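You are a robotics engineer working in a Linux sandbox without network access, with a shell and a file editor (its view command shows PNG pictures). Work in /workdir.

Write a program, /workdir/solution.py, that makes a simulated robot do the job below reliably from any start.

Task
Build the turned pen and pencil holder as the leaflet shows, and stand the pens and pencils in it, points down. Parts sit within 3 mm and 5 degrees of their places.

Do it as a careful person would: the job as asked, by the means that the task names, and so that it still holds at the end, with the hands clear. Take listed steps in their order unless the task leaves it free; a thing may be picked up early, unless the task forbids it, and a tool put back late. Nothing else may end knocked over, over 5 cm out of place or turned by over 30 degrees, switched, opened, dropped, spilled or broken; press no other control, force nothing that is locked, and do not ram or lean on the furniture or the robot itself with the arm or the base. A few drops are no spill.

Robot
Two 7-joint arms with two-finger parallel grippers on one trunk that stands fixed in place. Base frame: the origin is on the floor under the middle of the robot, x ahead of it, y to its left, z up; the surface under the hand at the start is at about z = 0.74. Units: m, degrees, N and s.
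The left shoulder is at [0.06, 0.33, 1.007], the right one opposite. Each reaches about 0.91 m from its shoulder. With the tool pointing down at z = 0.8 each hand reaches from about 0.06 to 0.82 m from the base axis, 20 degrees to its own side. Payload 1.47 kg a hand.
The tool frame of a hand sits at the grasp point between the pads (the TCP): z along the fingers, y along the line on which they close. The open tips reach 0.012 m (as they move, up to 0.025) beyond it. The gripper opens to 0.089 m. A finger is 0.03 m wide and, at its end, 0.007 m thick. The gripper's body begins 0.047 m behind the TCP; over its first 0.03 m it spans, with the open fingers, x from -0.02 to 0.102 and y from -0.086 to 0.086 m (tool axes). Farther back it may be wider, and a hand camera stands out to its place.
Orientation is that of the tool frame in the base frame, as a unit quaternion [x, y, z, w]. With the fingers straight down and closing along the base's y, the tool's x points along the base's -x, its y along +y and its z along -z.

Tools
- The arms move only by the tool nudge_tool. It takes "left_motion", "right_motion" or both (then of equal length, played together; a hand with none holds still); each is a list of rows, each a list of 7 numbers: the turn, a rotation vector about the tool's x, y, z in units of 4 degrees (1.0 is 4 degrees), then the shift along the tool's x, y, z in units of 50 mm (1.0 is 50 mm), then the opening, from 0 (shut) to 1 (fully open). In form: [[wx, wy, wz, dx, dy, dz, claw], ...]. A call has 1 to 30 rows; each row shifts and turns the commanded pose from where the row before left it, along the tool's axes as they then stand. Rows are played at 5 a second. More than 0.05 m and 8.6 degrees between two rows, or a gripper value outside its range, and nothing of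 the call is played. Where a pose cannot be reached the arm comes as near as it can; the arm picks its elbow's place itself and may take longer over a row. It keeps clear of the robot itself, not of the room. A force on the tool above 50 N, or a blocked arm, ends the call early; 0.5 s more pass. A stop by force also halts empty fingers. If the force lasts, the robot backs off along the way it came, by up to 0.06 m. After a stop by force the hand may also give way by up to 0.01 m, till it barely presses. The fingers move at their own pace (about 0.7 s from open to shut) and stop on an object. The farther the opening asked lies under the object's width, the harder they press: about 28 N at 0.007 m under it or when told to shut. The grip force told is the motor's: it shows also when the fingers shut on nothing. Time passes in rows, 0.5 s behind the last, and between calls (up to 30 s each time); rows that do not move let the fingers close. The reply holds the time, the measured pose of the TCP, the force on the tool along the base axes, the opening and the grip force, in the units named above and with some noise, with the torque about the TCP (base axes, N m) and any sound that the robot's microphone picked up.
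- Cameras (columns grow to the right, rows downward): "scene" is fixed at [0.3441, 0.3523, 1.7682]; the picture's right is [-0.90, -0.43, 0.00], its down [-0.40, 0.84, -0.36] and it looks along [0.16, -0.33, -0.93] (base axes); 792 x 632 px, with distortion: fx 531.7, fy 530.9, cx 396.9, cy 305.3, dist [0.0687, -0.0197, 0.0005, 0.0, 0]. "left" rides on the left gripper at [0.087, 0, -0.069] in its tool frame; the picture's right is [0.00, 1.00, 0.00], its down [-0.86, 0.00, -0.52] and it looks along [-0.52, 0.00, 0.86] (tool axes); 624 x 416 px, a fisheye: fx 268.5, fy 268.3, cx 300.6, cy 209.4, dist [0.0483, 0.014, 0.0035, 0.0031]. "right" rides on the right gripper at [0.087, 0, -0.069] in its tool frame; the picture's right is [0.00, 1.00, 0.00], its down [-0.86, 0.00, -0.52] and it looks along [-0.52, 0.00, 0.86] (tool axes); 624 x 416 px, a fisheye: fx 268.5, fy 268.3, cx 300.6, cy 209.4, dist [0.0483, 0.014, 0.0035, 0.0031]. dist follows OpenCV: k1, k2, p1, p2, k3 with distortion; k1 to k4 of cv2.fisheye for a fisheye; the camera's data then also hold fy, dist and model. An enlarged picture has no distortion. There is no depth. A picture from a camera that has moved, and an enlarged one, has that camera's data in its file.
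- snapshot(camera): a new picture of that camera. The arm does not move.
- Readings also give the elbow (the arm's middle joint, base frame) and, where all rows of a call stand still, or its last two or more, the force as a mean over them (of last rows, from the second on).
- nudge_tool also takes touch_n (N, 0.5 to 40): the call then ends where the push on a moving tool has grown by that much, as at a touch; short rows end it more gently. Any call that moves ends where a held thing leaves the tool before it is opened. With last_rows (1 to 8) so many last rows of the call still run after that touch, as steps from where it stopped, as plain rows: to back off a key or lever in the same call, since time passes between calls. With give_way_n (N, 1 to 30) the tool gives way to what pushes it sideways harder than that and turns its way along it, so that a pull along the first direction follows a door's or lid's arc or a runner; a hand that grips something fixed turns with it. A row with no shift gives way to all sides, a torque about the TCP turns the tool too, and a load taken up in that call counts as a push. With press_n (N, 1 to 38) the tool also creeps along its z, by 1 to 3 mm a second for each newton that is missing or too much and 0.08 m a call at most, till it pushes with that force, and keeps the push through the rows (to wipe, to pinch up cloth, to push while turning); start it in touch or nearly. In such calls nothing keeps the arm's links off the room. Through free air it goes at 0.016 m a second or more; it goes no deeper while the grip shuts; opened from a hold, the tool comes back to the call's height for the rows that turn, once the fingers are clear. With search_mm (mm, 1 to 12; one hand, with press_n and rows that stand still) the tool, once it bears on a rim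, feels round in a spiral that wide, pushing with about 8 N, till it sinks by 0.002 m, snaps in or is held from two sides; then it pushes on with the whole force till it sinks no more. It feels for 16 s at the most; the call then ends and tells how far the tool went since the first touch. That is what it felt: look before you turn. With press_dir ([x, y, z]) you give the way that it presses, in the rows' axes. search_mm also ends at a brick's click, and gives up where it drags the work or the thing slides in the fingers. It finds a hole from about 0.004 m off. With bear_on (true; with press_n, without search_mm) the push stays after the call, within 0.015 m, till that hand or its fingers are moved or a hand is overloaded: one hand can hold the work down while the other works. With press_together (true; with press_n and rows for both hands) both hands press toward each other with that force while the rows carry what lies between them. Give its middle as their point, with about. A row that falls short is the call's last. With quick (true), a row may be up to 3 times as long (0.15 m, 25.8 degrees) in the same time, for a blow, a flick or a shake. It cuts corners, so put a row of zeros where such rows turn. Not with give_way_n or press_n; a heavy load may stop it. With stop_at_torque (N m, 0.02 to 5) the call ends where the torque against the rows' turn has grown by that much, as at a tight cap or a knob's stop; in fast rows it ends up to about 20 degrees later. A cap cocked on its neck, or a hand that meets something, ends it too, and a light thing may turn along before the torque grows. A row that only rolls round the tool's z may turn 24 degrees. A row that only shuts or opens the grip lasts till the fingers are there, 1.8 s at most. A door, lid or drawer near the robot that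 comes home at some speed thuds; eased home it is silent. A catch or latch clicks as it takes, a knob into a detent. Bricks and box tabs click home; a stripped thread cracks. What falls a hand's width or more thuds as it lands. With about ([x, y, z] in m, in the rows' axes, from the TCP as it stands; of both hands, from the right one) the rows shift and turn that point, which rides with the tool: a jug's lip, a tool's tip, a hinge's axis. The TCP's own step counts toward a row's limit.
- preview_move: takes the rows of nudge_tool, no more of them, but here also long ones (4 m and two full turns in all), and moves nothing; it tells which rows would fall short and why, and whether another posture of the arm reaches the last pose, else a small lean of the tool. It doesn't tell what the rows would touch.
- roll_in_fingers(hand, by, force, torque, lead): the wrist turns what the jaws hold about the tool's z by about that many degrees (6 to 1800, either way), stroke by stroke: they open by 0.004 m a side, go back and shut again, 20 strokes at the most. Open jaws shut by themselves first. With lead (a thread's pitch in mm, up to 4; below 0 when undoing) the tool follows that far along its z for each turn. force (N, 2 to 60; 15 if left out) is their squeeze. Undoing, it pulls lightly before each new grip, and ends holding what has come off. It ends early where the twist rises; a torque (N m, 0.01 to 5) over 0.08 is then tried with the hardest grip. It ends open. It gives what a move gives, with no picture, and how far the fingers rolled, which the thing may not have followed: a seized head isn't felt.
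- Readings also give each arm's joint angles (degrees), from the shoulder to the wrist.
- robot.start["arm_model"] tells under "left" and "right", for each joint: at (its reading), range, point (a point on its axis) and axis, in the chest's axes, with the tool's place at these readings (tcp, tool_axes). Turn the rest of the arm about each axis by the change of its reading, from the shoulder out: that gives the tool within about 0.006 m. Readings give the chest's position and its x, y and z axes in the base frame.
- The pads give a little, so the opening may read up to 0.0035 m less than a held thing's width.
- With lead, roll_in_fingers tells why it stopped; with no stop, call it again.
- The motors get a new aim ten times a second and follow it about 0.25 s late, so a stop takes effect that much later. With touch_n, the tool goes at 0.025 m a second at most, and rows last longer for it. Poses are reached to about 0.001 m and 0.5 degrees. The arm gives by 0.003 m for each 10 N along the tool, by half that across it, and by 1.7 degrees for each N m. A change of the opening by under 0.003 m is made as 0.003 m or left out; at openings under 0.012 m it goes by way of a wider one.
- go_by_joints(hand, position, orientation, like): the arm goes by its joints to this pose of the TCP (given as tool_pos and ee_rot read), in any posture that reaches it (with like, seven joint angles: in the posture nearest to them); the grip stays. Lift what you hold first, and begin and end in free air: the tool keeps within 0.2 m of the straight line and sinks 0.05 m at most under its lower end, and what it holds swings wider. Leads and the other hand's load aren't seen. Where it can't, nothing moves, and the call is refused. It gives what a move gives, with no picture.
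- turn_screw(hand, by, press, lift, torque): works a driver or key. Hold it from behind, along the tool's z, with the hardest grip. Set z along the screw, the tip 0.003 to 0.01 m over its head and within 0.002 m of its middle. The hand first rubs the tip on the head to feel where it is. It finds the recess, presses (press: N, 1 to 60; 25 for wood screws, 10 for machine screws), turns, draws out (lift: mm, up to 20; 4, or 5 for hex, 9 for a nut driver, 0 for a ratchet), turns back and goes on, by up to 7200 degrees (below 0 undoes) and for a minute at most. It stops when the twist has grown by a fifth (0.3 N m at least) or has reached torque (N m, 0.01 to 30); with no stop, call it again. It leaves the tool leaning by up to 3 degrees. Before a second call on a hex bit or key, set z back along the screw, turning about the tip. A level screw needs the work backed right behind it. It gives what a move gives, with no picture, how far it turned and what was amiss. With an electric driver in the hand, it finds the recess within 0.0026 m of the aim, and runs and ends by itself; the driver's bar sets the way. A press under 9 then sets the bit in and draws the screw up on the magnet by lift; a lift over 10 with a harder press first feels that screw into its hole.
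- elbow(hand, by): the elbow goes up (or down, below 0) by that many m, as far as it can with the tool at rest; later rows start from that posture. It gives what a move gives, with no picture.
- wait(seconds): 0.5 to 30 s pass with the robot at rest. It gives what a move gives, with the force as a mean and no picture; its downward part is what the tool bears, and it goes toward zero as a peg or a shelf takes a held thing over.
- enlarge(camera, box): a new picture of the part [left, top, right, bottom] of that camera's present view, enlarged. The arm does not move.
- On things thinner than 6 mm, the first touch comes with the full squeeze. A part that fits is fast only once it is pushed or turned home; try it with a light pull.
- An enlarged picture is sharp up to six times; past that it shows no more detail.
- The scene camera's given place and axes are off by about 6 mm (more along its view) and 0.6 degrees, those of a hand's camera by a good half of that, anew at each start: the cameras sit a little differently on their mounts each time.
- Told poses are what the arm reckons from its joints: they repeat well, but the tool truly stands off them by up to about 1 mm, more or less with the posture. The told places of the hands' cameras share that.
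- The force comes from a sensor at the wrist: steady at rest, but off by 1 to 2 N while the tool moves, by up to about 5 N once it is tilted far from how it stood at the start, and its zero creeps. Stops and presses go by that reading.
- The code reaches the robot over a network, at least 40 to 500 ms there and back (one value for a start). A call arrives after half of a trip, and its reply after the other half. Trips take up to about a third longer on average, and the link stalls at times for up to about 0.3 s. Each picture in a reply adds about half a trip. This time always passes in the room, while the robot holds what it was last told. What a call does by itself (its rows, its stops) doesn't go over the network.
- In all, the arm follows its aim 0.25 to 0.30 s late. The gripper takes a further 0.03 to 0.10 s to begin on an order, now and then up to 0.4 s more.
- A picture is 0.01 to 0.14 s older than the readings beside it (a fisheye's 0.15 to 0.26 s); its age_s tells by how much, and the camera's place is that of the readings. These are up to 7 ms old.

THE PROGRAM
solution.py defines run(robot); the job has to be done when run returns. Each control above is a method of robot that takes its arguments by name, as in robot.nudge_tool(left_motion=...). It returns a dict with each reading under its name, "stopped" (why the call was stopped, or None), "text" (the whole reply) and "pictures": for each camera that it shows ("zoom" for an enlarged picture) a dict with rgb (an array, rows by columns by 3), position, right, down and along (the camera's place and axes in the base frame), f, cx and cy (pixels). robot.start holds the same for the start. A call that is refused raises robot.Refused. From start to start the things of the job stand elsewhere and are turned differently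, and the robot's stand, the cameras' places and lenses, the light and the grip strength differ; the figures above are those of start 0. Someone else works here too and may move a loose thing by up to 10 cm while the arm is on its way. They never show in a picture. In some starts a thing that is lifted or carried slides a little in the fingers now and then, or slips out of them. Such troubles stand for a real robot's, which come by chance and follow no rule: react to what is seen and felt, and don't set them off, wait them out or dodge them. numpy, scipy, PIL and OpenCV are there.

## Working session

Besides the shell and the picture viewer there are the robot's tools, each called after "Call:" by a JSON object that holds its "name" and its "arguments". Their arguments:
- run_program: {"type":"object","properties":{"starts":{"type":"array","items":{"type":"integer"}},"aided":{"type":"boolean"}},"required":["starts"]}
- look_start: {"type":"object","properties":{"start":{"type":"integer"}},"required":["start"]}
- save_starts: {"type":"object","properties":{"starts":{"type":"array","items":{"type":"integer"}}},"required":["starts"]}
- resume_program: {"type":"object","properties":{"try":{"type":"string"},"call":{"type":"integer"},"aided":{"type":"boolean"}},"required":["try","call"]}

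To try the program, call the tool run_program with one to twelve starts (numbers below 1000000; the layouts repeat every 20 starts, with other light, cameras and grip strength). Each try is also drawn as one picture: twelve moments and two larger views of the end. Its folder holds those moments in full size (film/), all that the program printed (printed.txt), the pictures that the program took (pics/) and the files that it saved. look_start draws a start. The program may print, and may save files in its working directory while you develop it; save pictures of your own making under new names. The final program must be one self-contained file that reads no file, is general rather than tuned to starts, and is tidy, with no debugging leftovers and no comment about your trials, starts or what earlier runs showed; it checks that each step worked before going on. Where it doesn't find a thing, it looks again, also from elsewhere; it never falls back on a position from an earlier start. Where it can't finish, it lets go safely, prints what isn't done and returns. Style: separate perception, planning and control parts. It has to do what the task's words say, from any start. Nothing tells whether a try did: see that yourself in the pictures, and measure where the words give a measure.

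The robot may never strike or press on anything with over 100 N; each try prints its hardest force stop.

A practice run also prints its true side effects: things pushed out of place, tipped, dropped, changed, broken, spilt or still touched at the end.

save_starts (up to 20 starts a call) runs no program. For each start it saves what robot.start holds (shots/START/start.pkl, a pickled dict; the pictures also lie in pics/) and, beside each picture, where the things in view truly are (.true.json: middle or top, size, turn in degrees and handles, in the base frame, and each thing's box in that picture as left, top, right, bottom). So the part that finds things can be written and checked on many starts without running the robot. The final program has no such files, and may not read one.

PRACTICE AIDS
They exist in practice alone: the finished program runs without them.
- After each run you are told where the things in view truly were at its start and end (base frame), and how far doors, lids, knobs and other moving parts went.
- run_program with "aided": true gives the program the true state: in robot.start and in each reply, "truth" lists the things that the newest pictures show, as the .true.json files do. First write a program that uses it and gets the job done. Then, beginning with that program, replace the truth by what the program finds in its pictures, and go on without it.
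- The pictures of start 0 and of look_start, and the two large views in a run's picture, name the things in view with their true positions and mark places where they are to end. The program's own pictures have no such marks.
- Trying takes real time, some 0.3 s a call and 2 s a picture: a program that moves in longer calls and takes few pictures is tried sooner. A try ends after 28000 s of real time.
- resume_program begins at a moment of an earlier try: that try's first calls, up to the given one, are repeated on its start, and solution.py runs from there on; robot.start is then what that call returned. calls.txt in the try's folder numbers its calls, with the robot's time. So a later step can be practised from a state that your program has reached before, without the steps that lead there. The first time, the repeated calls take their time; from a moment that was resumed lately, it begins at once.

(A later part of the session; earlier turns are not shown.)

```bash
cd /workdir && sed -n 260,500p src/40_control.py; cat dev/rec.py dev/drop_pens.py dev/build.py
```

```text
    def __init__(self, robot):
        self.rig, self.world = Rig(robot), World()
        self.scout, self.planner = Scout(self.rig, self.world), Planner(robot.start, self.world)
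        self.loads = {}

    # ---- Getting about -----------------------------------------------------------------------------------------------

    def lookout(self, hand, x, y, azimuth):
        side = 1 if hand == "left" else -1
        return Pose((x, side * y, self.LOOKOUT_HEIGHT), leaning_tool(side * azimuth, self.LOOKOUT_TILT))

    def check_load(self, hand):
        if hand in self.loads and not self.rig.holds(hand):
            raise Setback(f"the {self.loads[hand].thing.kind.name} has slipped out of the fingers")

    def expect(self, hand, arrived, where):
        self.check_load(hand)
        if not arrived:
            raise Setback(f"the {hand} hand was held up {where}")

    def travel(self, hand, goal):
        rig, load = self.rig, self.loads.get(hand)
        if np.linalg.norm(rig.tool(hand).p - goal.p) > 3 * MM or rig.tool(hand).angle_to(goal) > 2:
            carried = (load.thing, load.grip) if load else ()
            self.expect(hand, rig.swing(hand, self.planner.route(hand, rig.posture(hand), goal, rig.opening(hand), *carried)), "on its way")

    def park(self, hand):
        self.travel(hand, self.lookout(hand, *self.LOOKOUTS[0][0]))

    def prepare(self):
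        """Brings the arms into their working posture and calibrates the cameras."""
        for hand in HANDS:
            home = self.lookout(hand, *self.LOOKOUTS[0][0])
            self.expect(hand, self.rig.swing(hand, [(home, self.planner.arms[hand].solve([home])[0][0])]), "on its way")
        for hand in HANDS:
            self.scout.calibrate(hand)

    def survey(self):
        """Finds all loose things anew, from further places if some are missing."""
        views = []
        for spots in self.LOOKOUTS:
            for spot in spots:
                for hand in HANDS:
                    self.travel(hand, self.lookout(hand, *spot))
                views += [self.rig.wide_view(hand) for hand in HANDS]
            self.world.things = [t for t in self.world.things if t.placed or t.kind in (RACK, LEAFLET)]
            self.scout.take_stock(views)
            if not self.world.missing():
                break

    # ---- Taking ------------------------------------------------------------------------------------------------------

    def reach_for(self, plan):
        """Brings the open fingers round the thing, steered by two looks at it."""
        rig, hand, thing = self.rig, plan.hand, plan.thing
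        held = plan.station.tool.inverse() @ thing.pose
        rig.set_opening(hand, plan.grip.opening)
        self.travel(hand, plan.station.tool.shifted(Z * HOVER))
        thing.pose = self.scout.look_at(hand, thing, 10)
        goal = thing.pose @ held.inverse()
        between_pads = unit(Z - goal.R[2, 1] * goal.R[:, 1])
        rig.follow(hand, [goal.shifted(between_pads * HOVER * 0.8)])
        if not rig.follow(hand, [goal], 5, touch_n=6) and np.linalg.norm(rig.tool(hand).p - goal.p) > 4 * MM:
            raise Setback(f"the fingers met something beside the {thing.kind.name}")
        thing.pose = self.scout.look_at(hand, thing, 3)
        if thing.kind.slender and not thing.stands:
            rig.shift(hand, -Z * 5 * MM, 1, touch_n=3)
            rig.follow(hand, [rig.tool(hand).shifted(Z * 0.5 * MM)], in_touch=True)

    def grasp(self, plan):
        rig, hand, thing = self.rig, plan.hand, plan.thing
        self.reach_for(plan)
        rig.set_opening(hand, max(plan.grip.width - 9, 0))
        if abs(rig.opening(hand) - plan.grip.width) > 3:
            raise Setback(f"the fingers missed the {thing.kind.name}")
        self.loads[hand] = Load(thing, replace(plan.grip, pose=rig.tool(hand).inverse() @ thing.pose), thing.pose)

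    def take(self, plan):
        self.park(other_hand(plan.hand))
        self.grasp(plan)
        rise = max(self.planner.rise(plan.thing, plan.thing.pose), 0.02)
        self.expect(plan.hand, self.rig.shift(plan.hand, Z * rise), "when lifting")

    def release(self, hand):
        load = self.loads.pop(hand)
        load.thing.pose = self.rig.tool(hand) @ load.grip.pose
        self.rig.set_opening(hand, load.grip.release)

    def station_for(self, hand, targets):
        load = self.loads[hand]
        station = self.planner.settings(hand, load.thing, [load.grip], targets)[0]
        if station is None:
            raise Setback(f"the {load.thing.kind.name} can't be set down as it is held")
        return station

    def hand_over(self, giver, targets):
        """Holds a pen upright and lets the other hand take it by its top; returns that hand."""
        rig, world, load = self.rig, self.world, self.loads[giver]
        self.travel(giver, self.station_for(giver, targets).tool)
        load.thing.pose = rig.tool(giver) @ load.grip.pose
        plan = self.planner.take_over(load.thing, giver, rig.tool(giver))
        if plan is None:
            raise Setback(f"the other hand can't take the {load.thing.kind.name}")
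        with world.supposing(world.things + [Thing(HAND, rig.tool(giver))]):
            self.grasp(plan)
        self.release(giver)
        self.expect(giver, rig.shift(giver, -0.1 * rig.tool(giver).R[:, 2], 20), "when drawing back")
        self.park(giver)
        return plan.hand

    # ---- Setting down ------------------------------------------------------------------------------------------------

    def lower(self, hand, goal, pressing):
        """Lowers the load to the goal in small steps and gives way to what pushes it aside. False if it sticks on the way."""
        rig, idle = self.rig, self.rig.force(hand)
        for _ in range(60):
            push, above = rig.force(hand) - idle, rig.tool(hand).p[2] - goal.p[2]
            if push[2] > (13 if pressing else 7) or above < (0.9 * MM if push[2] > 2 or not pressing else -4 * MM):
                break
            aside = 0.35 * MM * push * [1, 1, 0] if np.hypot(*push[:2]) > 0.8 else 0
            step = 2.5 * MM if pressing else np.clip(above, MM, 5 * MM)
            self.expect(hand, rig.shift(hand, aside - Z * step, 2.5, in_touch=True), "when lowering")
        rig.follow(hand, [rig.tool(hand)], in_touch=True)
        return rig.tool(hand).p[2] - goal.p[2] < 2 * MM

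    def set_down(self, hand, targets):
        """Puts the load down at one of these poses away from the holder."""
        rig, thing = self.rig, self.loads[hand].thing
        goal = self.station_for(hand, targets).tool
        self.travel(hand, goal.shifted(Z * max(self.planner.rise(thing, goal @ self.loads[hand].grip.pose), HOVER)))
        if rig.follow(hand, [goal.shifted(Z * 0.006)], 5, touch_n=4):
            self.lower(hand, goal, pressing=True)
        self.check_load(hand)
        self.release(hand)
        rig.shift(hand, Z * HOVER)

    def stand_off(self, hand, goal):
        """A pose short of the goal from which the camera sees the support past the load."""
        load = self.loads[hand]
        tool = goal.shifted(Z * self.planner.rise(load.thing, goal @ load.grip.pose)
                            + np.cross(goal.R[:, 1], Z) * (load.thing.kind.shape.radius + 35) * MM)
        gripper, spheres = Gripper(load.grip.width), self.world.spheres(load.thing)
        while clearance(tool, gripper, spheres, (load.thing.kind.shape, load.grip.pose)) < Planner.CARRY_GAP:
            tool = tool.shifted(Z * 0.01)
        return tool

    def fit_in(self, hand):
        """Sets the load on its seat, and checks that it sits there."""
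        rig, world, load = self.rig, self.world, self.loads[hand]
        thing, grip, kind = load.thing, load.grip, load.thing.kind
        self.scout.look_at_load(hand, thing, grip)
        station, support = self.station_for(hand, self.planner.seat_targets(kind)), world.support(kind)
        target = station.tool @ grip.pose
        lift = Z * (target.p[2] - world.nearest_seat(kind, target).p[2])
        self.travel(hand, self.stand_off(hand, station.tool))
        self.scout.look_at_load(hand, thing, grip)
        for member in [world.one(BASE), support] if kind is TOP else [support]:
            world.move_assembly(member, self.scout.look_at(hand, member, 8))
        seat = world.nearest_seat(kind, target)
        target = seat.shifted(lift)
        mouth = support.pose.p[2] + (TOP.shape.FACE if kind.slender else support.kind.shape.height) * MM
        entry, goal = Z * (mouth - target.p[2]), target @ grip.pose.inverse()
        over = Pose([*goal.p[:2], rig.aims[hand].p[2]], goal.R)
        self.expect(hand, rig.follow(hand, [over, goal.shifted(entry + Z * 0.008)], 15), "over the holder")
        self.scout.look_at_load(hand, thing, grip)
        goal = target @ grip.pose.inverse()
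        self.expect(hand, rig.follow(hand, [goal.shifted(entry + Z * 0.003)]), "over the holder")
        if not self.lower(hand, goal, pressing=not kind.slender):
            rig.follow(hand, [over])
            raise Setback(f"the {kind.name} doesn't go home")
        self.check_load(hand)
        self.release(hand)
        rig.shift(hand, Z * HOVER)
        thing.pose = seat
        thing.pose = self.scout.look_at(hand, thing, 3)
        if not world.is_seated(thing):
            raise Setback(f"the {kind.name} doesn't sit right")
        thing.placed = True

    # ---- The job -----------------------------------------------------------------------------------------------------

    def advance(self, kind):
        """Makes one move toward getting a part of this kind seated."""
        loose = sorted(self.world.all(kind, placed=False), key=lambda t: (not t.stands, t.pose.p[0]))
        if not loose or not self.world.support(kind):
            raise Setback(f"the {kind.name if not loose else BASE.name} can't be found")
        plan = next(filter(None, map(self.planner.plan, loose)), None) or self.planner.make_way(loose[0])
        if plan is None:
            raise Setback(f"the {kind.name} can't be reached")
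        self.take(plan)
        if plan.purpose == MOVE:
            self.set_down(plan.hand, plan.targets)
            self.survey()
        else:
            self.fit_in(self.hand_over(plan.hand, plan.targets) if plan.purpose == HAND_OVER else plan.hand)

    def free_hands(self):
        """Puts back what the hands still hold, and raises them."""
        rig = self.rig
        for hand, load in list(self.loads.items()):
            if rig.holds(hand):
                spots = self.world.free_spots(load.thing)
                for targets in [attitudes(load.thing.kind, load.origin), *(resting_poses(load.thing, spot) for spot in spots)]:
                    with suppress(Setback):
                        self.set_down(hand, targets)
                        break
        for hand, load in self.loads.items():
            if rig.holds(hand):
                rig.shift(hand, Z * (TABLE - rig.tool(hand).p[2]), 5, touch_n=4)
            rig.set_opening(hand, load.grip.opening)
            self.world.things.remove(load.thing)
        self.loads.clear()
        for hand in HANDS:
            rig.shift(hand, Z * np.clip(self.LOOKOUT_HEIGHT - 0.05 - rig.tool(hand).p[2], 0, HOVER))

    def build(self):
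        self.prepare()
        setbacks, fresh = 0, False
        while self.world.undone() and setbacks < self.MOST_SETBACKS:
            steps_left = len(self.world.undone())
            try:
                if not fresh:
                    self.survey()
                self.advance(self.world.undone()[0])
                fresh = True
            except Setback as setback:
                print(f"Setback: {setback}.")
                self.free_hands()
                fresh = False
            setbacks = 0 if len(self.world.undone()) < steps_left else setbacks + 1
        for hand in HANDS:
            self.park(hand)
        print("Not done:", *(kind.name for kind in self.world.undone()))


def run(robot):
    Job(robot).build()


# ---- development recorder -------------------------------------------------------------------------------------------
import os, pickle, time, traceback
_LOG = open('trace.txt', 'w'); _S = dict(n=0, rig=None, truth=None, fits=[], tables=[], frame=Pose())
def _log(*a):
    print(*[np.round(x, 2).tolist() if isinstance(x, np.ndarray) else round(float(x), 2) if isinstance(x, (float, np.floating)) else x for x in a], file=_LOG, flush=True)
def _n(): return '#%d' % _S['n']
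_call = Rig.call
def _rcall(self, control, **kw):
    _S['rig'] = self; _S['n'] += 1
    try: r = _call(self, control, **kw)
    except Setback as e: _log(' ', _n(), 'REFUSED', e); raise
    if r.get('truth') and r.get('pictures'): _S['truth'] = r['truth']
    if r.get('stopped'): _log(' ', _n(), 'STOPPED', r['stopped'][:110])
    for line in r['text'].split('\n'):
        if any(w in line.lower() for w in ('sound', 'thud', 'click', 'heard')): _log(' ', _n(), 'TEXT', line[:200])
    return r
Rig.call = _rcall
_follow = Rig.follow
def _rfollow(self, hand, poses, stride=10.0, **o):
    p0 = self.tool(hand).p; ok = _follow(self, hand, poses, stride, **o); t = self.tool(hand)
    _log(' ', _n(), 'move', hand[0], '%.1fmm' % (np.linalg.norm(poses[-1].p - p0) / MM), 'err', (t.p - poses[-1].p) / MM, t.angle_to(poses[-1]), 'F', self.force(hand), '' if ok else 'NOT OK', o or '')
    return ok
Rig.follow = _rfollow
_swing = Rig.swing
def _rswing(self, hand, legs):
    c = self.state['clock']; ok = _swing(self, hand, legs); t = self.tool(hand)
    _log(' ', _n(), 'swing', hand[0], len(legs), 'legs %.1fs' % (self.state['clock'] - c), 'top %.3f' % max(l[0].p[2] for l in legs), 'to', np.round(t.p, 3).tolist(), 'err', (t.p - legs[-1][0].p) / MM, t.angle_to(legs[-1][0]), '' if ok else 'NOT OK', np.round(np.degrees(self.posture(hand))).astype(int), 'off', np.degrees(np.abs(self.posture(hand) - legs[-1][1]).max()))
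    return ok
Rig.swing = _rswing
_NAMES = {id(k.shape): k.name for k in (BASE, *STEPS, RACK, LEAFLET)}
def _truth_error(name, shape, pose):
    tn = {'pen': 'turned pen', 'pencil': 'green pencil', 'rack': 'drying block'}.get(name, name)
    T = [t for t in _S['truth'] or [] if t['name'] == tn]
    if not T: return ''
    c = pose(Z * shape.height / 2 * MM); t = min(T, key=lambda t: np.linalg.norm(c - t['centre']))
    return 'TRUTH d=%s tilt %s' % (np.round((c - t['centre']) / MM, 1).tolist(), t['tilt']) + (' dyaw %.1f' % wrap(pose.yaw - t['yaw'], 120) if name in ('drilled top', 'desk base') else '')
def _record(tag, views, shape, pose, fit, extra=''):
    name = _NAMES.get(id(shape), '?'); w = _S['frame'] @ fit.pose if fit.pose.p[2] < 0.5 else fit.pose
    _log(' ', _n(), tag, name, 'q', fit.quality, 'n', fit.count, 'moved', (fit.pose.p - pose.p) / MM, 'lean', w.lean, 'turned', fit.pose.angle_to(pose), _truth_error(name, shape, w), extra)
    if len(views) == 1:
        v = views[0]
        im = np.clip(255 * (v.rgb / 255) ** 0.75, 0, 255).astype(np.uint8)[:, :, ::-1].copy()
        for u in v.project(shape.edges(fit.pose, v.pose.p, v.blockers)[0]):
            if np.abs(u).max() < 3000: cv2.circle(im, (int(round(u[0])), int(round(u[1]))), 1, (255, 255, 0), -1)
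        cv2.putText(im, '%d %s q%.2f' % (_S['n'], name, fit.quality), (5, 20), 0, .7, (0, 255, 255), 2)
        cv2.imwrite('fit_%03d_%s.jpg' % (_S['n'], name.replace(' ', '_')), im)
        _S['fits'].append(dict(n=v.n, tag=tag, name=name, q=fit.quality, cam=(v.pose.p, v.pose.R), start=(pose.p, pose.R), fit=(fit.pose.p, fit.pose.R), truth=_S['truth'], blockers=_blk(v)))
def _blk(v): return [(_NAMES.get(id(s)) or s.half * 2, p.p, p.R) for s, p in v.blockers]
def _wrap_fit(fname, by_kind):
    inner = globals()[fname]
    def outer(views, what, pose, *a, **kw):
        depth = _S.get('depth', 0); _S['depth'] = depth + 1
        try: fit = inner(views, what, pose, *a, **kw)
        finally: _S['depth'] = depth
        if depth == 0: _record(fname, views, what.shape if by_kind else what, pose, fit)
        return fit
    globals()[fname] = outer
_wrap_fit('locate', False)
for _f in ('refine', 'recognise', 'recognise_rod', 'recognise_fallen'):
    if _f in globals(): _wrap_fit(_f, True)
_vi = View.__init__
def _rvi(self, *a, **kw): _vi(self, *a, **kw); self.n = _S['n']
View.__init__ = _rvi
_cf = View.change_frame
def _rcf(self, frame): _S['frame'] = frame; _cf(self, frame)
View.change_frame = _rcf
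_ts = Scout.take_stock
def _rts(self, views, *a):
    _S['tables'].append(dict(n=_S['n'], views=[dict(n=v.n, cam=(v.pose.p, v.pose.R), blockers=_blk(v)) for v in views], truth=_S['truth'], things=[(t.kind.name, t.pose.p, t.pose.R, t.placed) for t in self.world.things]))
    t = time.time(); _ts(self, views, *a); _log(_n(), 'STOCK', len(views), 'views, missing', [k.name for k in self.world.missing()], '%.0fs' % (time.time() - t))
Scout.take_stock = _rts
_sr = TableMap.search_rod
def _rsr(self, kind, *a):
    score, pose = _sr(self, kind, *a); _log(' ', _n(), 'rod', kind.name, score, np.round(pose(kind.shape.middle * MM), 3).tolist(), 'lean', pose.lean, _truth_error(kind.name, kind.shape, pose)); return score, pose
TableMap.search_rod = _rsr
_take = Job.take
def _rtake(self, r):
    _log(_n(), 'PLAN', r.thing.kind.name, r.purpose, np.round(r.thing.middle, 3).tolist(), 'lean %.0f' % r.thing.pose.lean, 'cost', r.cost, r.hand, 'tilt %.0f' % (180 - r.station.tool.lean), 'az %.0f' % heading(np.cross(Z, r.station.tool.R[:, 1])), 't=%.0f' % self.rig.state['clock'])
    return _take(self, r)
Job.take = _rtake
_si = Setback.__init__
def _rsi(self, *a): Exception.__init__(self, *a); _log(_n(), 'SETBACK', *a)
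Setback.__init__ = _rsi
_is = World.is_seated
def _ris(self, thing):
    ok = _is(self, thing)
    if self.support(thing.kind) and self.seats(thing.kind): _log(_n(), 'SEATED' if ok else 'UNSEATED', thing.kind.name, (thing.pose.p - self.nearest_seat(thing.kind, thing.pose).p) / MM, thing.pose.lean)
    return ok
World.is_seated = _ris
_run = run
def run(robot):
    try: _run(robot)
    except Exception: _log(traceback.format_exc()); print(traceback.format_exc()[-200:])
    pickle.dump(_S['fits'], open('fits.pkl', 'wb')); pickle.dump(_S['tables'], open('tables.pkl', 'wb'))

# ---- development: let go of some loads on the way, to practise recovery ----------------------------------------------
_DROP = dict(kinds={PEN: 1, PENCIL: 1}, rng=None, job=None)
_ji = Job.__init__
def _dji(self, robot): _ji(self, robot); _DROP['job'] = self; _DROP['rng'] = np.random.default_rng(int(abs(self.rig.mounts['left'].p[0] + robot.start['pictures']['scene']['position'][0]) * 1e6))
Job.__init__ = _dji
_dsw = Rig.swing
def _dswing(self, hand, legs):
    load = _DROP['job'].loads.get(hand)
    if load and _DROP['kinds'].get(load.thing.kind, 0) > 0 and _DROP['rng'].random() < 0.7:
        _DROP['kinds'][load.thing.kind] -= 1
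        pts = [self.tool(hand)] + [l[0] for l in legs]; d = np.r_[0, np.cumsum([np.linalg.norm(a.p - b.p) for a, b in zip(pts, pts[1:])])]
        at = _DROP['rng'].uniform(0.05, 1) * d[-1]; k = int(np.searchsorted(d, at)) - 1
        _dsw(self, hand, legs[:k]) if k else None
        asked = self.asked_opening[hand]; a = self.aims[hand]; b = a.toward(pts[k + 1], (at - d[k]) / (d[k + 1] - d[k]))
        n = int(max(np.linalg.norm(b.p - a.p) / 0.025, a.angle_to(b) / 6)) + 1; path = [a.toward(b, s) for s in np.linspace(0, 1, n + 1)]
        rows = [self.row(hand, u, v) for u, v in zip(path, path[1:])]; rows[-1][6] = min(1, (load.grip.width + 9) / 89)
        self.call('nudge_tool', **{hand + '_motion': rows + [[0] * 6 + [rows[-1][6]]] * 6}); self.aims[hand] = self.tool(hand)
        _log(_n(), 'DROPPED', load.thing.kind.name, np.round((self.tool(hand) @ load.grip.pose).p, 3).tolist())
        self.set_opening(hand, asked); return False
    return _dsw(self, hand, legs)
Rig.swing = _dswing
import glob,sys
src=''.join(open(f).read() for f in sorted(glob.glob('/workdir/src/*.py')))
open('/workdir/dev/sol.py','w').write(src)
if len(sys.argv)>1:
    extra='' if sys.argv[1]=='final' else ''.join(open('/workdir/dev/'+f).read() for f in sys.argv[1:])
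    open('/workdir/solution.py','w').write(src+extra)
```

```bash
cd /workdir && grep -n -E "PLAN|SETBACK|DROPPED|STOCK|REFUSED|STOPPED|rod|SEATED" runs/015_start0/trace.txt | cut -c1-230
```

```text
16:#34 STOCK 4 views, missing [] 15s
17:#34 PLAN cup foot seat [0.576, 0.19, 0.76] lean 0 cost 0.13 left tilt 15 az -20 t=32
40:#68 SEATED cup foot [0.44, -0.45, -0.91] 0.0
41:#68 PLAN walnut band seat [0.704, 0.377, 0.747] lean 0 cost 0.02 left tilt 20 az 0 t=88
62:#99 SEATED walnut band [-0.29, -0.73, -0.73] 0.0
63:#99 PLAN tall maple ring seat [0.719, 0.219, 0.758] lean 0 cost 0.01 left tilt 20 az -10 t=131
84:#129 SEATED tall maple ring [0.22, -0.8, -0.63] 0.0
85:#129 PLAN red band seat [0.432, 0.389, 0.746] lean 0 cost 3.26 left tilt 5 az 10 t=170
106:#159 SEATED red band [0.5, -0.39, -0.56] 0.0
107:#159 PLAN grooved cup rim seat [0.405, 0.056, 0.75] lean 0 cost 0.45 right tilt 10 az 50 t=212
129:#194 SEATED grooved cup rim [0.61, 0.17, 0.38] 0.0
130:#194 PLAN drilled top seat [0.504, -0.204, 0.76] lean 0 cost 1.22 right tilt 20 az -25 t=259
156:#239 SEATED drilled top [-0.17, -0.21, -0.19] 0.0
157:#239 PLAN paper clip dish seat [0.733, -0.133, 0.752] lean 0 cost 0.34 right tilt 20 az 20 t=317
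178:#271 SEATED paper clip dish [0.92, -0.5, -0.15] 0.0
179:#271 PLAN pen seat [0.622, -0.255, 0.818] lean 0 cost 0.01 right tilt 20 az 10 t=362
189:#289 DROPPED pen [0.574, -0.029, 0.902]
190:#290 SETBACK the pen has slipped out of the fingers
198:  #305 rod pen 0.63 [0.29, -0.089, 0.748] lean 91.47 TRUTH d=[3.6, 1.6, 2.2] tilt 90
199:  #306 recognise_rod pen q 0.44 n 109 moved [32.95, -144.88, -3.87] lean 88.95 turned 179.08 TRUTH d=[3.3, -2.2, 1.5] tilt 90 
200:#306 STOCK 4 views, missing [] 7s
201:#306 PLAN pen seat [0.7, -0.255, 0.818] lean 0 cost 0.01 right tilt 20 az 10 t=411
240:#357 SEATED pen [4.31, -0.13, 0.82] 0.85
241:#357 PLAN pen seat [0.78, -0.255, 0.818] lean 0 cost 0.03 right tilt 20 az 10 t=489
279:#405 SEATED pen [0.76, 1.49, 1.14] 0.54
280:#405 PLAN pen hand over [0.289, -0.093, 0.747] lean 89 cost 6.18 right tilt 19 az 103 t=557
286:  #416 STOPPED stopped in row 4 (right hand): the force on the tool changed by as much as was asked; the commanded pose now l
329:#486 SEATED pen [0.42, -3.05, 1.0] 0.16
330:#486 PLAN pencil seat [0.662, -0.255, 0.826] lean 0 cost 1.17 right tilt 20 az 10 t=675
341:#506 DROPPED pencil [0.633, -0.101, 0.887]
342:#507 SETBACK the pencil has slipped out of the fingers
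350:#523 STOCK 4 views, missing [] 4s
351:#523 PLAN pencil seat [0.742, -0.255, 0.826] lean 0 cost 1.17 right tilt 20 az 10 t=727
388:#572 SEATED pencil [2.16, 1.69, 0.78] 0.39
389:#572 PLAN pencil seat [0.82, -0.258, 0.826] lean 0 cost 2.4 right tilt 30 az -10 t=804
425:#616 SEATED pencil [-0.48, 0.98, -0.22] 1.47
426:#616 PLAN pencil seat [0.845, -0.263, 0.826] lean 0 cost 1.29 right tilt 25 az 0 t=870
429:#622 SETBACK the pencil isn't where it was expected
437:  #640 rod pencil 0.5 [0.652, -0.038, 0.762] lean 79.69 TRUTH d=[-11.5, 9.0, 3.3] tilt 77
438:  #641 recognise_rod pencil q 0.63 n 153 moved [13.92, -4.13, -8.25] lean 76.76 turned 4.9 TRUTH d=[0.1, -0.2, -1.0] tilt 77 
439:#641 STOCK 4 views, missing [] 6s
440:#641 PLAN pencil hand over [0.663, -0.047, 0.758] lean 77 cost 5.07 right tilt 7 az -32 t=901
451:#670 SETBACK the other hand can't take the pencil
466:  #710 rod pencil 0.55 [0.662, -0.044, 0.758] lean 80.18 TRUTH d=[-1.4, 3.8, -1.3] tilt 77
467:  #711 recognise_rod pencil q 0.63 n 131 moved [4.74, 1.23, -5.02] lean 78.94 turned 3.2 TRUTH d=[1.3, 1.4, -4.6] tilt 77 
468:#711 STOCK 4 views, missing [] 6s
469:#711 PLAN pencil hand over [0.664, -0.047, 0.754] lean 79 cost 5.1 right tilt 9 az -33 t=1012
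480:#741 SETBACK the other hand can't take the pencil
496:  #780 rod pencil 0.34 [0.767, 0.616, 0.745] lean 90.1 TRUTH d=[168.5, 558.9, -105.4] tilt 1
497:  #781 recognise_rod pencil q 0.4 n 149 moved [1.98, -9.89, -2.98] lean 91.49 turned 1.71 TRUTH d=[170.4, 550.4, -110.3] tilt 1 
498:#781 STOCK 4 views, missing [] 7s
499:#781 SETBACK the pencil can't be reached
508:  #798 rod pencil 0.57 [0.667, -0.053, 0.759] lean 78.94 TRUTH d=[1.6, -1.1, 0.4] tilt 77
509:  #799 recognise_rod pencil q 0.63 n 155 moved [0.32, 4.61, -3.87] lean 77.37 turned 3.3 TRUTH d=[0.1, -0.1, -1.3] tilt 77 
510:#799 STOCK 4 views, missing [] 7s
511:#799 PLAN pencil hand over [0.665, -0.052, 0.758] lean 77 cost 5.05 right tilt 7 az -32 t=1153
522:#828 SETBACK the other hand can't take the pencil
537:  #865 rod pencil 0.36 [0.926, 0.625, 0.802] lean 125.62 TRUTH d=[327.4, 567.7, -48.1] tilt 1
538:  #866 recognise_rod pencil q 0.35 n 133 moved [-2.17, 7.25, 5.04] lean 128.03 turned 7.12 TRUTH d=[330.1, 566.7, -45.7] tilt 1 
539:#866 STOCK 4 views, missing [] 6s
540:#866 SETBACK the pencil can't be reached
```

```bash
cd /workdir && grep -n -E "PLAN|SETBACK|DROPPED|STOCK|REFUSED|STOPPED|rod|SEATED" runs/015_start2/trace.txt | cut -c1-230 | sed -n 14,100p
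```

```text
162:#259 PLAN paper clip dish seat [0.702, -0.299, 0.753] lean 0 cost 0.24 right tilt 15 az 10 t=319
183:#294 SEATED paper clip dish [-0.02, 0.15, -0.49] 0.0
184:#294 PLAN pen seat [0.555, -0.21, 0.818] lean 0 cost 0.02 right tilt 20 az 10 t=365
193:#311 DROPPED pen [0.572, -0.076, 0.877]
194:#312 SETBACK the pen has slipped out of the fingers
202:  #328 rod pen 0.68 [0.548, -0.017, 0.767] lean 86.39 TRUTH d=[-2.8, 3.6, 1.9] tilt 90
203:  #329 recognise_rod pen q 0.5 n 177 moved [3.14, -6.17, 8.17] lean 90.71 turned 4.4 TRUTH d=[1.4, -2.1, 4.6] tilt 90 
204:#329 STOCK 4 views, missing [] 7s
205:#329 PLAN pen seat [0.635, -0.205, 0.818] lean 0 cost 0.02 right tilt 20 az 10 t=409
244:#378 SEATED pen [0.79, 2.55, 0.73] 1.48
245:#378 PLAN pen seat [0.715, -0.202, 0.818] lean 0 cost 0.05 right tilt 20 az 10 t=480
283:#426 SEATED pen [0.4, -1.79, 2.14] 1.3
284:#426 PLAN pen hand over [0.552, -0.023, 0.77] lean 91 cost 3.7 left tilt 10 az -73 t=544
295:#465 SETBACK go_by_joints was refused: it found no way there; nothing moved
296:  #465 REFUSED go_by_joints was refused: it found no way there; nothing moved
297:#467 SETBACK go_by_joints was refused: it found no way there; nothing moved
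298:  #467 REFUSED go_by_joints was refused: it found no way there; nothing moved
299:#467 SETBACK the pen can't be set down as it is held
300:#467 SETBACK the pen can't be set down as it is held
301:#467 SETBACK the pen can't be set down as it is held
302:#467 SETBACK the pen can't be set down as it is held
303:  #468 STOPPED stopped in row 23 (left hand): the force on the tool changed by as much as was asked; the commanded pose now l
313:  #492 rod pen 0.68 [0.323, 0.206, 0.746] lean 90.13 TRUTH d=[-4.4, -0.3, -0.0] tilt 90
314:  #493 recognise_rod pen q 0.59 n 176 moved [4.28, -0.13, -1.81] lean 90.16 turned 0.2 TRUTH d=[-0.1, -0.2, -1.9] tilt 90 
315:#493 STOCK 4 views, missing [] 7s
316:#493 PLAN pen hand over [0.327, 0.206, 0.744] lean 90 cost 4.34 left tilt 0 az -15 t=635
323:  #506 STOPPED stopped in row 3 (left hand): the force on the tool changed by as much as was asked; the commanded pose now li
332:#531 SETBACK the fingers met something beside the pen
333:#532 SETBACK go_by_joints was refused: it found no way there; nothing moved
334:  #532 REFUSED go_by_joints was refused: it found no way there; nothing moved
335:#533 SETBACK go_by_joints was refused: it found no way there; nothing moved
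336:  #533 REFUSED go_by_joints was refused: it found no way there; nothing moved
337:#534 SETBACK go_by_joints was refused: it found no way there; nothing moved
338:  #534 REFUSED go_by_joints was refused: it found no way there; nothing moved
339:#535 SETBACK go_by_joints was refused: it found no way there; nothing moved
340:  #535 REFUSED go_by_joints was refused: it found no way there; nothing moved
341:#536 SETBACK go_by_joints was refused: it found no way there; nothing moved
342:  #536 REFUSED go_by_joints was refused: it found no way there; nothing moved
343:  #537 STOPPED stopped in row 16 (left hand): the force on the tool changed by as much as was asked; the commanded pose now l
347:#540 SETBACK go_by_joints was refused: it found no way there; nothing moved
348:  #540 REFUSED go_by_joints was refused: it found no way there; nothing moved
357:  #563 rod pen 0.7 [0.329, 0.193, 0.746] lean 89.1 TRUTH d=[-2.6, -2.1, 0.5] tilt 90
358:  #564 recognise_rod pen q 0.64 n 103 moved [145.52, 31.3, 3.29] lean 92.13 turned 179.62 TRUTH d=[1.0, -0.2, -0.1] tilt 90 
359:#564 STOCK 4 views, missing [] 7s
360:#564 PLAN pen hand over [0.333, 0.195, 0.746] lean 92 cost 5.68 right tilt 2 az 12 t=727
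367:  #578 STOPPED stopped in row 6 (right hand): the force on the tool changed by as much as was asked; the commanded pose now l
371:#592 SETBACK go_by_joints was refused: it found no way there; nothing moved
372:  #592 REFUSED go_by_joints was refused: it found no way there; nothing moved
387:  #627 rod pen 0.7 [0.329, 0.193, 0.746] lean 89.38 TRUTH d=[-3.0, -0.7, 1.0] tilt 90
388:  #628 recognise_rod pen q 0.52 n 181 moved [146.01, 31.68, 1.26] lean 91.15 turned 178.88 TRUTH d=[1.1, 1.7, 0.0] tilt 90 
389:#628 STOCK 4 views, missing [] 6s
390:#628 PLAN pen hand over [0.333, 0.196, 0.745] lean 91 cost 5.73 right tilt 1 az 11 t=809
397:  #642 STOPPED stopped in row 4 (right hand): the force on the tool changed by as much as was asked; the commanded pose now l
401:#656 SETBACK go_by_joints was refused: it found no way there; nothing moved
402:  #656 REFUSED go_by_joints was refused: it found no way there; nothing moved
417:  #691 rod pen 0.7 [0.33, 0.194, 0.745] lean 89.83 TRUTH d=[-2.2, -0.9, 0.3] tilt 90
418:  #692 recognise_rod pen q 0.52 n 180 moved [145.4, 32.68, 1.27] lean 90.94 turned 178.9 TRUTH d=[1.4, 1.5, 0.2] tilt 90 
419:#692 STOCK 4 views, missing [] 6s
420:#692 PLAN pen hand over [0.333, 0.197, 0.745] lean 91 cost 5.73 right tilt 1 az 12 t=892
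427:  #706 STOPPED stopped in row 4 (right hand): the force on the tool changed by as much as was asked; the commanded pose now l
431:#720 SETBACK go_by_joints was refused: it found no way there; nothing moved
432:  #720 REFUSED go_by_joints was refused: it found no way there; nothing moved
```

```bash
cd /workdir && sed -n 426,466p runs/015_start0/trace.txt | cut -c1-230; echo; sed -n 284,372p runs/015_start2/trace.txt | cut -c1-230
```

```text
#616 PLAN pencil seat [0.845, -0.263, 0.826] lean 0 cost 1.29 right tilt 25 az 0 t=870
  #621 swing r 3 legs 6.9s top 0.983 to [0.843, -0.262, 0.964] err [0.08, 0.1, 0.24] 0.24  [7, 51, -3, 50, 0, 54, 6] off 2.4
  #622 refine pencil q 0.25 n 83 moved [3.51, -3.33, 3.43] lean 10.04 turned 10.04 TRUTH d=[182.0, -232.3, 69.2] tilt 77 
#622 SETBACK the pencil isn't where it was expected
  #622 move l 1.2mm err [-0.4, 1.1, 0.2] 0.23 F [0.0, -0.1, 0.5]  
  #623 move r 49.8mm err [-0.42, 0.1, -0.06] 0.12 F [0.0, 0.7, -0.2]  
  #629 swing r 5 legs 9.8s top 1.100 to [0.42, -0.47, 1.1] err [0.4, -0.1, -0.4] 0.12  [-22, -39, -4, 140, 12, 53, -31] off 0.22
  #634 swing l 2 legs 4.5s top 1.100 to [0.5, 0.2, 1.1] err [-0.5, 0.5, 0.3] 0.2  [15, -26, 3, 131, -4, 45, 10] off 0.84
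  #637 swing r 2 legs 4.8s top 1.100 to [0.5, -0.201, 1.1] err [-0.1, -0.8, -0.1] 0.19  [17, -26, 1, 131, -5, 45, 10] off 0.27
  #640 locate desk base q 0.54 n 161 moved [0.85, -2.71, 2.26] lean 0.0 turned 3.1 TRUTH d=[1.9, -1.7, 2.3] tilt 0 dyaw -0.1 
  #640 locate rack q 0.39 n 598 moved [3.2, 1.84, 0.0] lean 0.0 turned 1.1 TRUTH d=[0.2, 1.3, 0.0] tilt 0 
  #640 rod pencil 0.5 [0.652, -0.038, 0.762] lean 79.69 TRUTH d=[-11.5, 9.0, 3.3] tilt 77
  #641 recognise_rod pencil q 0.63 n 153 moved [13.92, -4.13, -8.25] lean 76.76 turned 4.9 TRUTH d=[0.1, -0.2, -1.0] tilt 77 
#641 STOCK 4 views, missing [] 6s
#641 PLAN pencil hand over [0.663, -0.047, 0.758] lean 77 cost 5.07 right tilt 7 az -32 t=901
  #644 swing l 2 legs 13.3s top 1.100 to [0.421, 0.469, 1.1] err [0.8, -1.2, 0.2] 0.34  [-18, -39, -7, 140, 10, 53, -29] off 0.81
  #650 swing r 4 legs 6.9s top 1.027 to [0.692, -0.065, 0.828] err [-0.03, 0.21, 0.05] 0.17  [26, 48, -3, 71, -4, 56, 58] off 1.56
  #651 refine pencil q 0.66 n 146 moved [-0.55, 0.56, -0.7] lean 75.82 turned 0.95 TRUTH d=[-0.2, 0.1, -0.4] tilt 77 
  #652 move r 10.0mm err [0.12, -0.47, 0.13] 0.2 F [0.1, 0.4, -0.1]  
  #653 move r 40.1mm err [-0.68, -0.36, 0.02] 0.2 F [-0.2, 0.3, 0.0]  {'touch_n': 6}
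  #654 refine pencil q 0.59 n 145 moved [0.23, -0.24, 1.13] lean 77.08 turned 1.27 TRUTH d=[-0.4, -0.0, -1.0] tilt 77 
  #655 move r 5.1mm err [-0.48, -0.06, -0.38] 0.2 F [-0.1, 0.4, -0.2]  {'touch_n': 3}
  #656 move r 0.5mm err [-0.3, 0.9, 0.6] 0.0 F [0.0, 0.3, -0.3]  {'in_touch': True}
  #658 move r 205.9mm err [-1.1, 0.2, 0.26] 0.0 F [-0.1, 0.5, 0.0]  
  #670 swing r 11 legs 13.7s top 0.989 to [0.421, 0.109, 0.941] err [0.15, 0.11, -0.22] 0.15  [24, 60, 11, 52, 46, 114, 56] off 0.64
#670 SETBACK the other hand can't take the pencil
  #685 swing r 14 legs 19.5s top 0.995 to [0.691, -0.064, 0.98] err [-0.2, 0.2, 0.16] 0.19  [25, 44, -1, 52, -4, 80, 56] off 0.31
  #687 move r 200.6mm err [-0.7, -1.3, -1.4] 0.19 F [-0.3, 0.5, -0.1]  {'touch_n': 4}
  #688 move r 1.8mm err [-0.5, -1.3, -1.9] 0.19 F [-0.4, 0.5, -0.3]  {'in_touch': True}
  #689 move r 1.5mm err [-0.5, -1.4, -1.3] 0.19 F [-0.2, 0.6, 0.1]  {'in_touch': True}
  #690 move r 1.9mm err [-0.1, -1.3, 1.1] 0.16 F [-1.5, -0.1, 3.7]  {'in_touch': True}
  #691 move r 0.0mm err [0.0, -0.1, 0.0] 0.11 F [0.1, 1.9, 2.5]  {'in_touch': True}
  #693 move r 51.7mm err [-0.8, -1.7, -1.9] 0.11 F [-0.2, 0.4, -0.4]  
  #693 move l 1.2mm err [0.7, -0.9, 0.2] 0.34 F [0.5, 0.2, 0.3]  
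  #694 move r 51.2mm err [-0.08, -0.82, -0.94] 0.07 F [-0.4, 0.7, -0.3]  
  #699 swing r 4 legs 7.6s top 1.100 to [0.421, -0.469, 1.1] err [0.8, 0.7, 0.0] 0.2  [-22, -39, -4, 140, 13, 53, -32] off 0.23
  #704 swing l 2 legs 5.5s top 1.100 to [0.5, 0.201, 1.1] err [-0.3, 1.2, 0.1] 0.24  [15, -26, 3, 131, -4, 45, 10] off 0.74
  #707 swing r 2 legs 4.9s top 1.100 to [0.5, -0.201, 1.1] err [-0.1, -0.7, 0.1] 0.06  [17, -26, 1, 132, -5, 45, 10] off 0.37
  #710 locate desk base q 0.54 n 161 moved [0.72, -2.89, 2.55] lean 0.0 turned 3.1 TRUTH d=[1.7, -1.9, 2.5] tilt 0 dyaw -0.1 
  #710 locate rack q 0.39 n 600 moved [3.24, 1.39, 0.0] lean 0.0 turned 1.18 TRUTH d=[0.2, 0.9, 0.0] tilt 0 
  #710 rod pencil 0.55 [0.662, -0.044, 0.758] lean 80.18 TRUTH d=[-1.4, 3.8, -1.3] tilt 77

#426 PLAN pen hand over [0.552, -0.023, 0.77] lean 91 cost 3.7 left tilt 10 az -73 t=544
  #430 swing r 3 legs 9.1s top 1.100 to [0.42, -0.469, 1.1] err [0.5, 0.6, -0.4] 0.17  [-22, -39, -4, 140, 13, 53, -31] off 0.27
  #439 swing l 7 legs 10.9s top 1.025 to [0.561, -0.064, 0.842] err [-0.13, 0.61, 0.64] 0.05  [40, 35, 0, 90, -11, 49, -26] off 0.98
  #440 refine pen q 0.57 n 168 moved [-0.49, -0.73, -2.15] lean 90.58 turned 0.12 TRUTH d=[0.9, -2.8, 2.6] tilt 90 
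  #441 move l 15.4mm err [-0.41, -0.11, 0.33] 0.15 F [0.4, 0.4, 0.4]  
  #442 move l 40.4mm err [0.36, -0.62, -0.28] 0.15 F [0.3, 0.3, 0.7]  {'touch_n': 6}
  #443 refine pen q 0.57 n 166 moved [0.19, 0.69, -1.64] lean 90.2 turned 0.38 TRUTH d=[1.0, -2.1, 1.5] tilt 90 
  #444 move l 4.8mm err [0.06, -0.72, -0.78] 0.15 F [0.3, 0.1, 0.5]  {'touch_n': 3}
  #445 move l 0.5mm err [0.0, -0.1, -0.5] 0.0 F [0.3, 0.1, 0.5]  {'in_touch': True}
  #447 move l 174.2mm err [0.8, -0.4, -0.45] 0.0 F [0.2, 0.2, 0.0]  
  #460 swing l 12 legs 13.1s top 0.972 to [0.441, 0.212, 0.919] err [0.2, -0.23, 0.04] 0.09  [8, 68, 1, 47, 19, 153, 18] off 0.72
#465 SETBACK go_by_joints was refused: it found no way there; nothing moved
  #465 REFUSED go_by_joints was refused: it found no way there; nothing moved
#467 SETBACK go_by_joints was refused: it found no way there; nothing moved
  #467 REFUSED go_by_joints was refused: it found no way there; nothing moved
#467 SETBACK the pen can't be set down as it is held
#467 SETBACK the pen can't be set down as it is held
#467 SETBACK the pen can't be set down as it is held
#467 SETBACK the pen can't be set down as it is held
  #468 STOPPED stopped in row 23 (left hand): the force on the tool changed by as much as was asked; the commanded pose now l
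  #468 move l 184.5mm err [0.89, -0.69, 81.33] 0.21 F [-1.6, -1.5, 1.6] NOT OK {'touch_n': 4}
  #470 move l 50.0mm err [0.2, 0.9, 0.2] 0.0 F [-0.9, -1.4, 1.0]  
  #470 move r 1.1mm err [-0.85, -0.57, 0.29] 0.16 F [0.4, -0.5, -0.7]  
  #477 swing l 6 legs 8.4s top 1.100 to [0.42, 0.47, 1.1] err [0.4, 0.4, 0.1] 0.43  [-18, -39, -8, 140, 9, 53, -29] off 1.5
  #481 swing r 3 legs 6.0s top 1.100 to [0.42, -0.469, 1.1] err [0.3, 0.6, 0.0] 0.15  [-22, -39, -4, 140, 12, 53, -31] off 0.21
  #486 swing l 2 legs 3.7s top 1.100 to [0.5, 0.2, 1.1] err [0.2, -0.1, -0.2] 0.14  [15, -26, 2, 131, -4, 45, 10] off 0.25
  #489 swing r 2 legs 4.3s top 1.100 to [0.5, -0.201, 1.1] err [-0.5, -0.8, 0.0] 0.11  [17, -26, 1, 132, -5, 45, 10] off 0.47
  #492 locate desk base q 0.53 n 148 moved [-3.33, -2.93, -0.15] lean 0.0 turned 1.8 TRUTH d=[0.2, 0.1, -0.1] tilt 0 dyaw -0.2 
  #492 locate rack q 0.64 n 542 moved [2.49, 3.83, 0.0] lean 0.0 turned 1.15 TRUTH d=[1.5, 1.3, 0.0] tilt 0 
  #492 rod pen 0.68 [0.323, 0.206, 0.746] lean 90.13 TRUTH d=[-4.4, -0.3, -0.0] tilt 90
  #493 recognise_rod pen q 0.59 n 176 moved [4.28, -0.13, -1.81] lean 90.16 turned 0.2 TRUTH d=[-0.1, -0.2, -1.9] tilt 90 
#493 STOCK 4 views, missing [] 7s
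#493 PLAN pen hand over [0.327, 0.206, 0.744] lean 90 cost 4.34 left tilt 0 az -15 t=635
  #496 swing r 2 legs 12.4s top 1.100 to [0.42, -0.469, 1.1] err [0.5, 1.0, -0.3] 0.29  [-22, -39, -4, 140, 13, 53, -32] off 0.31
  #501 swing l 3 legs 4.2s top 1.099 to [0.368, 0.195, 0.816] err [-0.1, 0.07, -0.0] 0.25  [22, -9, 2, 156, 0, 33, 8] off 1.07
  #502 refine pen q 0.61 n 168 moved [-0.17, 0.25, 0.03] lean 89.9 turned 0.26 TRUTH d=[-0.3, -0.0, -1.5] tilt 90 
  #503 move l 9.8mm err [-0.42, 0.16, -0.07] 0.26 F [0.2, -0.2, 0.6]  
  #504 move l 39.9mm err [-0.02, -0.44, 0.23] 0.26 F [0.2, -0.3, 0.5]  {'touch_n': 6}
  #505 refine pen q 0.6 n 168 moved [-1.18, -0.0, -1.03] lean 89.5 turned 0.4 TRUTH d=[-1.4, 0.0, -2.0] tilt 90 
  #506 STOPPED stopped in row 3 (left hand): the force on the tool changed by as much as was asked; the commanded pose now li
  #506 move l 5.2mm err [0.08, -0.44, 4.33] 0.26 F [0.1, -0.1, 0.8] NOT OK {'touch_n': 3}
  #507 move l 0.5mm err [0.0, 0.0, -0.5] 0.0 F [0.1, -0.2, 0.8]  {'in_touch': True}
  #509 move l 20.4mm err [-0.3, 0.6, 0.5] 0.44 F [0.2, -0.5, 0.0]  
  #522 swing l 12 legs 13.5s top 0.919 to [0.445, 0.218, 0.919] err [0.3, 0.22, 0.24] 0.22  [2, 64, 3, 55, 26, 148, 25] off 0.26
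  #528 swing r 4 legs 8.2s top 1.097 to [0.423, 0.212, 1.091] err [0.17, -0.53, 0.39] 0.2  [53, 24, 4, 69, -1, 72, -3] off 4.34
  #529 refine pen q 0.55 n 178 moved [1.69, -2.37, 3.14] lean 2.2 turned 2.07 TRUTH d=[-0.0, -0.1, 4.9] tilt 3 
  #530 move r 8.6mm err [1.06, -0.62, 2.66] 0.9 F [0.3, -0.2, -0.4]  
  #531 move r 42.6mm err [-0.05, -0.02, 42.63] 0.9 F [0.4, -0.3, -0.4] NOT OK {'touch_n': 6}
#531 SETBACK the fingers met something beside the pen
#532 SETBACK go_by_joints was refused: it found no way there; nothing moved
  #532 REFUSED go_by_joints was refused: it found no way there; nothing moved
#533 SETBACK go_by_joints was refused: it found no way there; nothing moved
  #533 REFUSED go_by_joints was refused: it found no way there; nothing moved
#534 SETBACK go_by_joints was refused: it found no way there; nothing moved
  #534 REFUSED go_by_joints was refused: it found no way there; nothing moved
#535 SETBACK go_by_joints was refused: it found no way there; nothing moved
  #535 REFUSED go_by_joints was refused: it found no way there; nothing moved
#536 SETBACK go_by_joints was refused: it found no way there; nothing moved
  #536 REFUSED go_by_joints was refused: it found no way there; nothing moved
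  #537 STOPPED stopped in row 16 (left hand): the force on the tool changed by as much as was asked; the commanded pose now l
  #537 move l 179.5mm err [0.3, 0.72, 108.24] 0.21 F [0.9, -0.4, 5.5] NOT OK {'touch_n': 4}
  #539 move l 49.9mm err [0.0, -0.7, -0.1] 0.08 F [-0.9, -1.5, 1.2]  
  #539 move r 0.0mm err [0.0, 0.0, 0.0] 0.0 F [0.2, -0.2, -0.4]  
#540 SETBACK go_by_joints was refused: it found no way there; nothing moved
  #540 REFUSED go_by_joints was refused: it found no way there; nothing moved
  #541 move l 50.1mm err [-0.4, -0.82, 0.04] 0.05 F [-1.0, -1.8, 1.3]  
  #541 move r 0.0mm err [0.0, 0.0, 0.0] 0.0 F [0.3, -0.3, -0.7]  
  #547 swing l 5 legs 8.9s top 1.100 to [0.42, 0.47, 1.1] err [0.0, -0.2, -0.3] 0.42  [-18, -39, -7, 140, 10, 53, -29] off 1.1
  #552 swing r 4 legs 8.4s top 1.100 to [0.42, -0.47, 1.1] err [0.0, 0.1, -0.1] 0.16  [-22, -39, -4, 140, 12, 53, -31] off 0.27
  #557 swing l 2 legs 3.9s top 1.100 to [0.5, 0.2, 1.1] err [-0.2, -0.5, 0.1] 0.15  [15, -26, 2, 131, -4, 45, 10] off 0.46
  #560 swing r 2 legs 4.3s top 1.100 to [0.5, -0.201, 1.1] err [-0.2, -1.4, 0.2] 0.22  [17, -26, 1, 132, -5, 45, 10] off 0.47
  #563 locate desk base q 0.56 n 148 moved [-1.33, -3.26, 0.16] lean 0.0 turned 1.87 TRUTH d=[-0.3, -0.3, 0.2] tilt 0 dyaw -0.1 
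  #563 locate rack q 0.65 n 542 moved [2.38, 1.2, 0.0] lean 0.0 turned 1.14 TRUTH d=[1.4, 1.2, 0.0] tilt 0 
  #563 rod pen 0.7 [0.329, 0.193, 0.746] lean 89.1 TRUTH d=[-2.6, -2.1, 0.5] tilt 90
  #564 recognise_rod pen q 0.64 n 103 moved [145.52, 31.3, 3.29] lean 92.13 turned 179.62 TRUTH d=[1.0, -0.2, -0.1] tilt 90 
#564 STOCK 4 views, missing [] 7s
#564 PLAN pen hand over [0.333, 0.195, 0.746] lean 92 cost 5.68 right tilt 2 az 12 t=727
  #567 swing l 2 legs 11.7s top 1.100 to [0.42, 0.47, 1.1] err [-0.1, -0.2, -0.2] 0.02  [-18, -40, -7, 140, 10, 53, -29] off 0.9
  #573 swing r 4 legs 7.9s top 1.063 to [0.354, 0.199, 0.819] err [-0.51, -0.14, 0.29] 0.29  [61, 34, 1, 95, -2, 49, 51] off 1.14
  #574 refine pen q 0.65 n 169 moved [0.23, 0.6, 0.12] lean 92.1 turned 0.12 TRUTH d=[1.3, 0.2, 0.1] tilt 90 
  #575 move r 10.2mm err [-0.37, -0.06, 0.14] 0.4 F [0.4, -0.4, -0.6]  
  #576 move r 40.1mm err [0.52, -0.25, 0.34] 0.26 F [0.6, -0.4, -0.6]  {'touch_n': 6}
  #577 refine pen q 0.65 n 167 moved [-1.62, -0.32, -4.16] lean 89.93 turned 2.17 TRUTH d=[-0.4, -0.1, -1.3] tilt 90 
  #578 STOPPED stopped in row 6 (right hand): the force on the tool changed by as much as was asked; the commanded pose now l
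  #578 move r 5.4mm err [0.92, -0.25, 2.44] 0.26 F [0.6, -0.3, -0.1] NOT OK {'touch_n': 3}
  #579 move r 0.5mm err [0.0, 0.0, -0.5] 0.0 F [0.6, -0.5, -0.5]  {'in_touch': True}
  #581 move r 20.5mm err [-0.3, 0.2, 0.3] 0.0 F [0.6, -0.5, -1.1]  
#592 SETBACK go_by_joints was refused: it found no way there; nothing moved
  #592 REFUSED go_by_joints was refused: it found no way there; nothing moved
```

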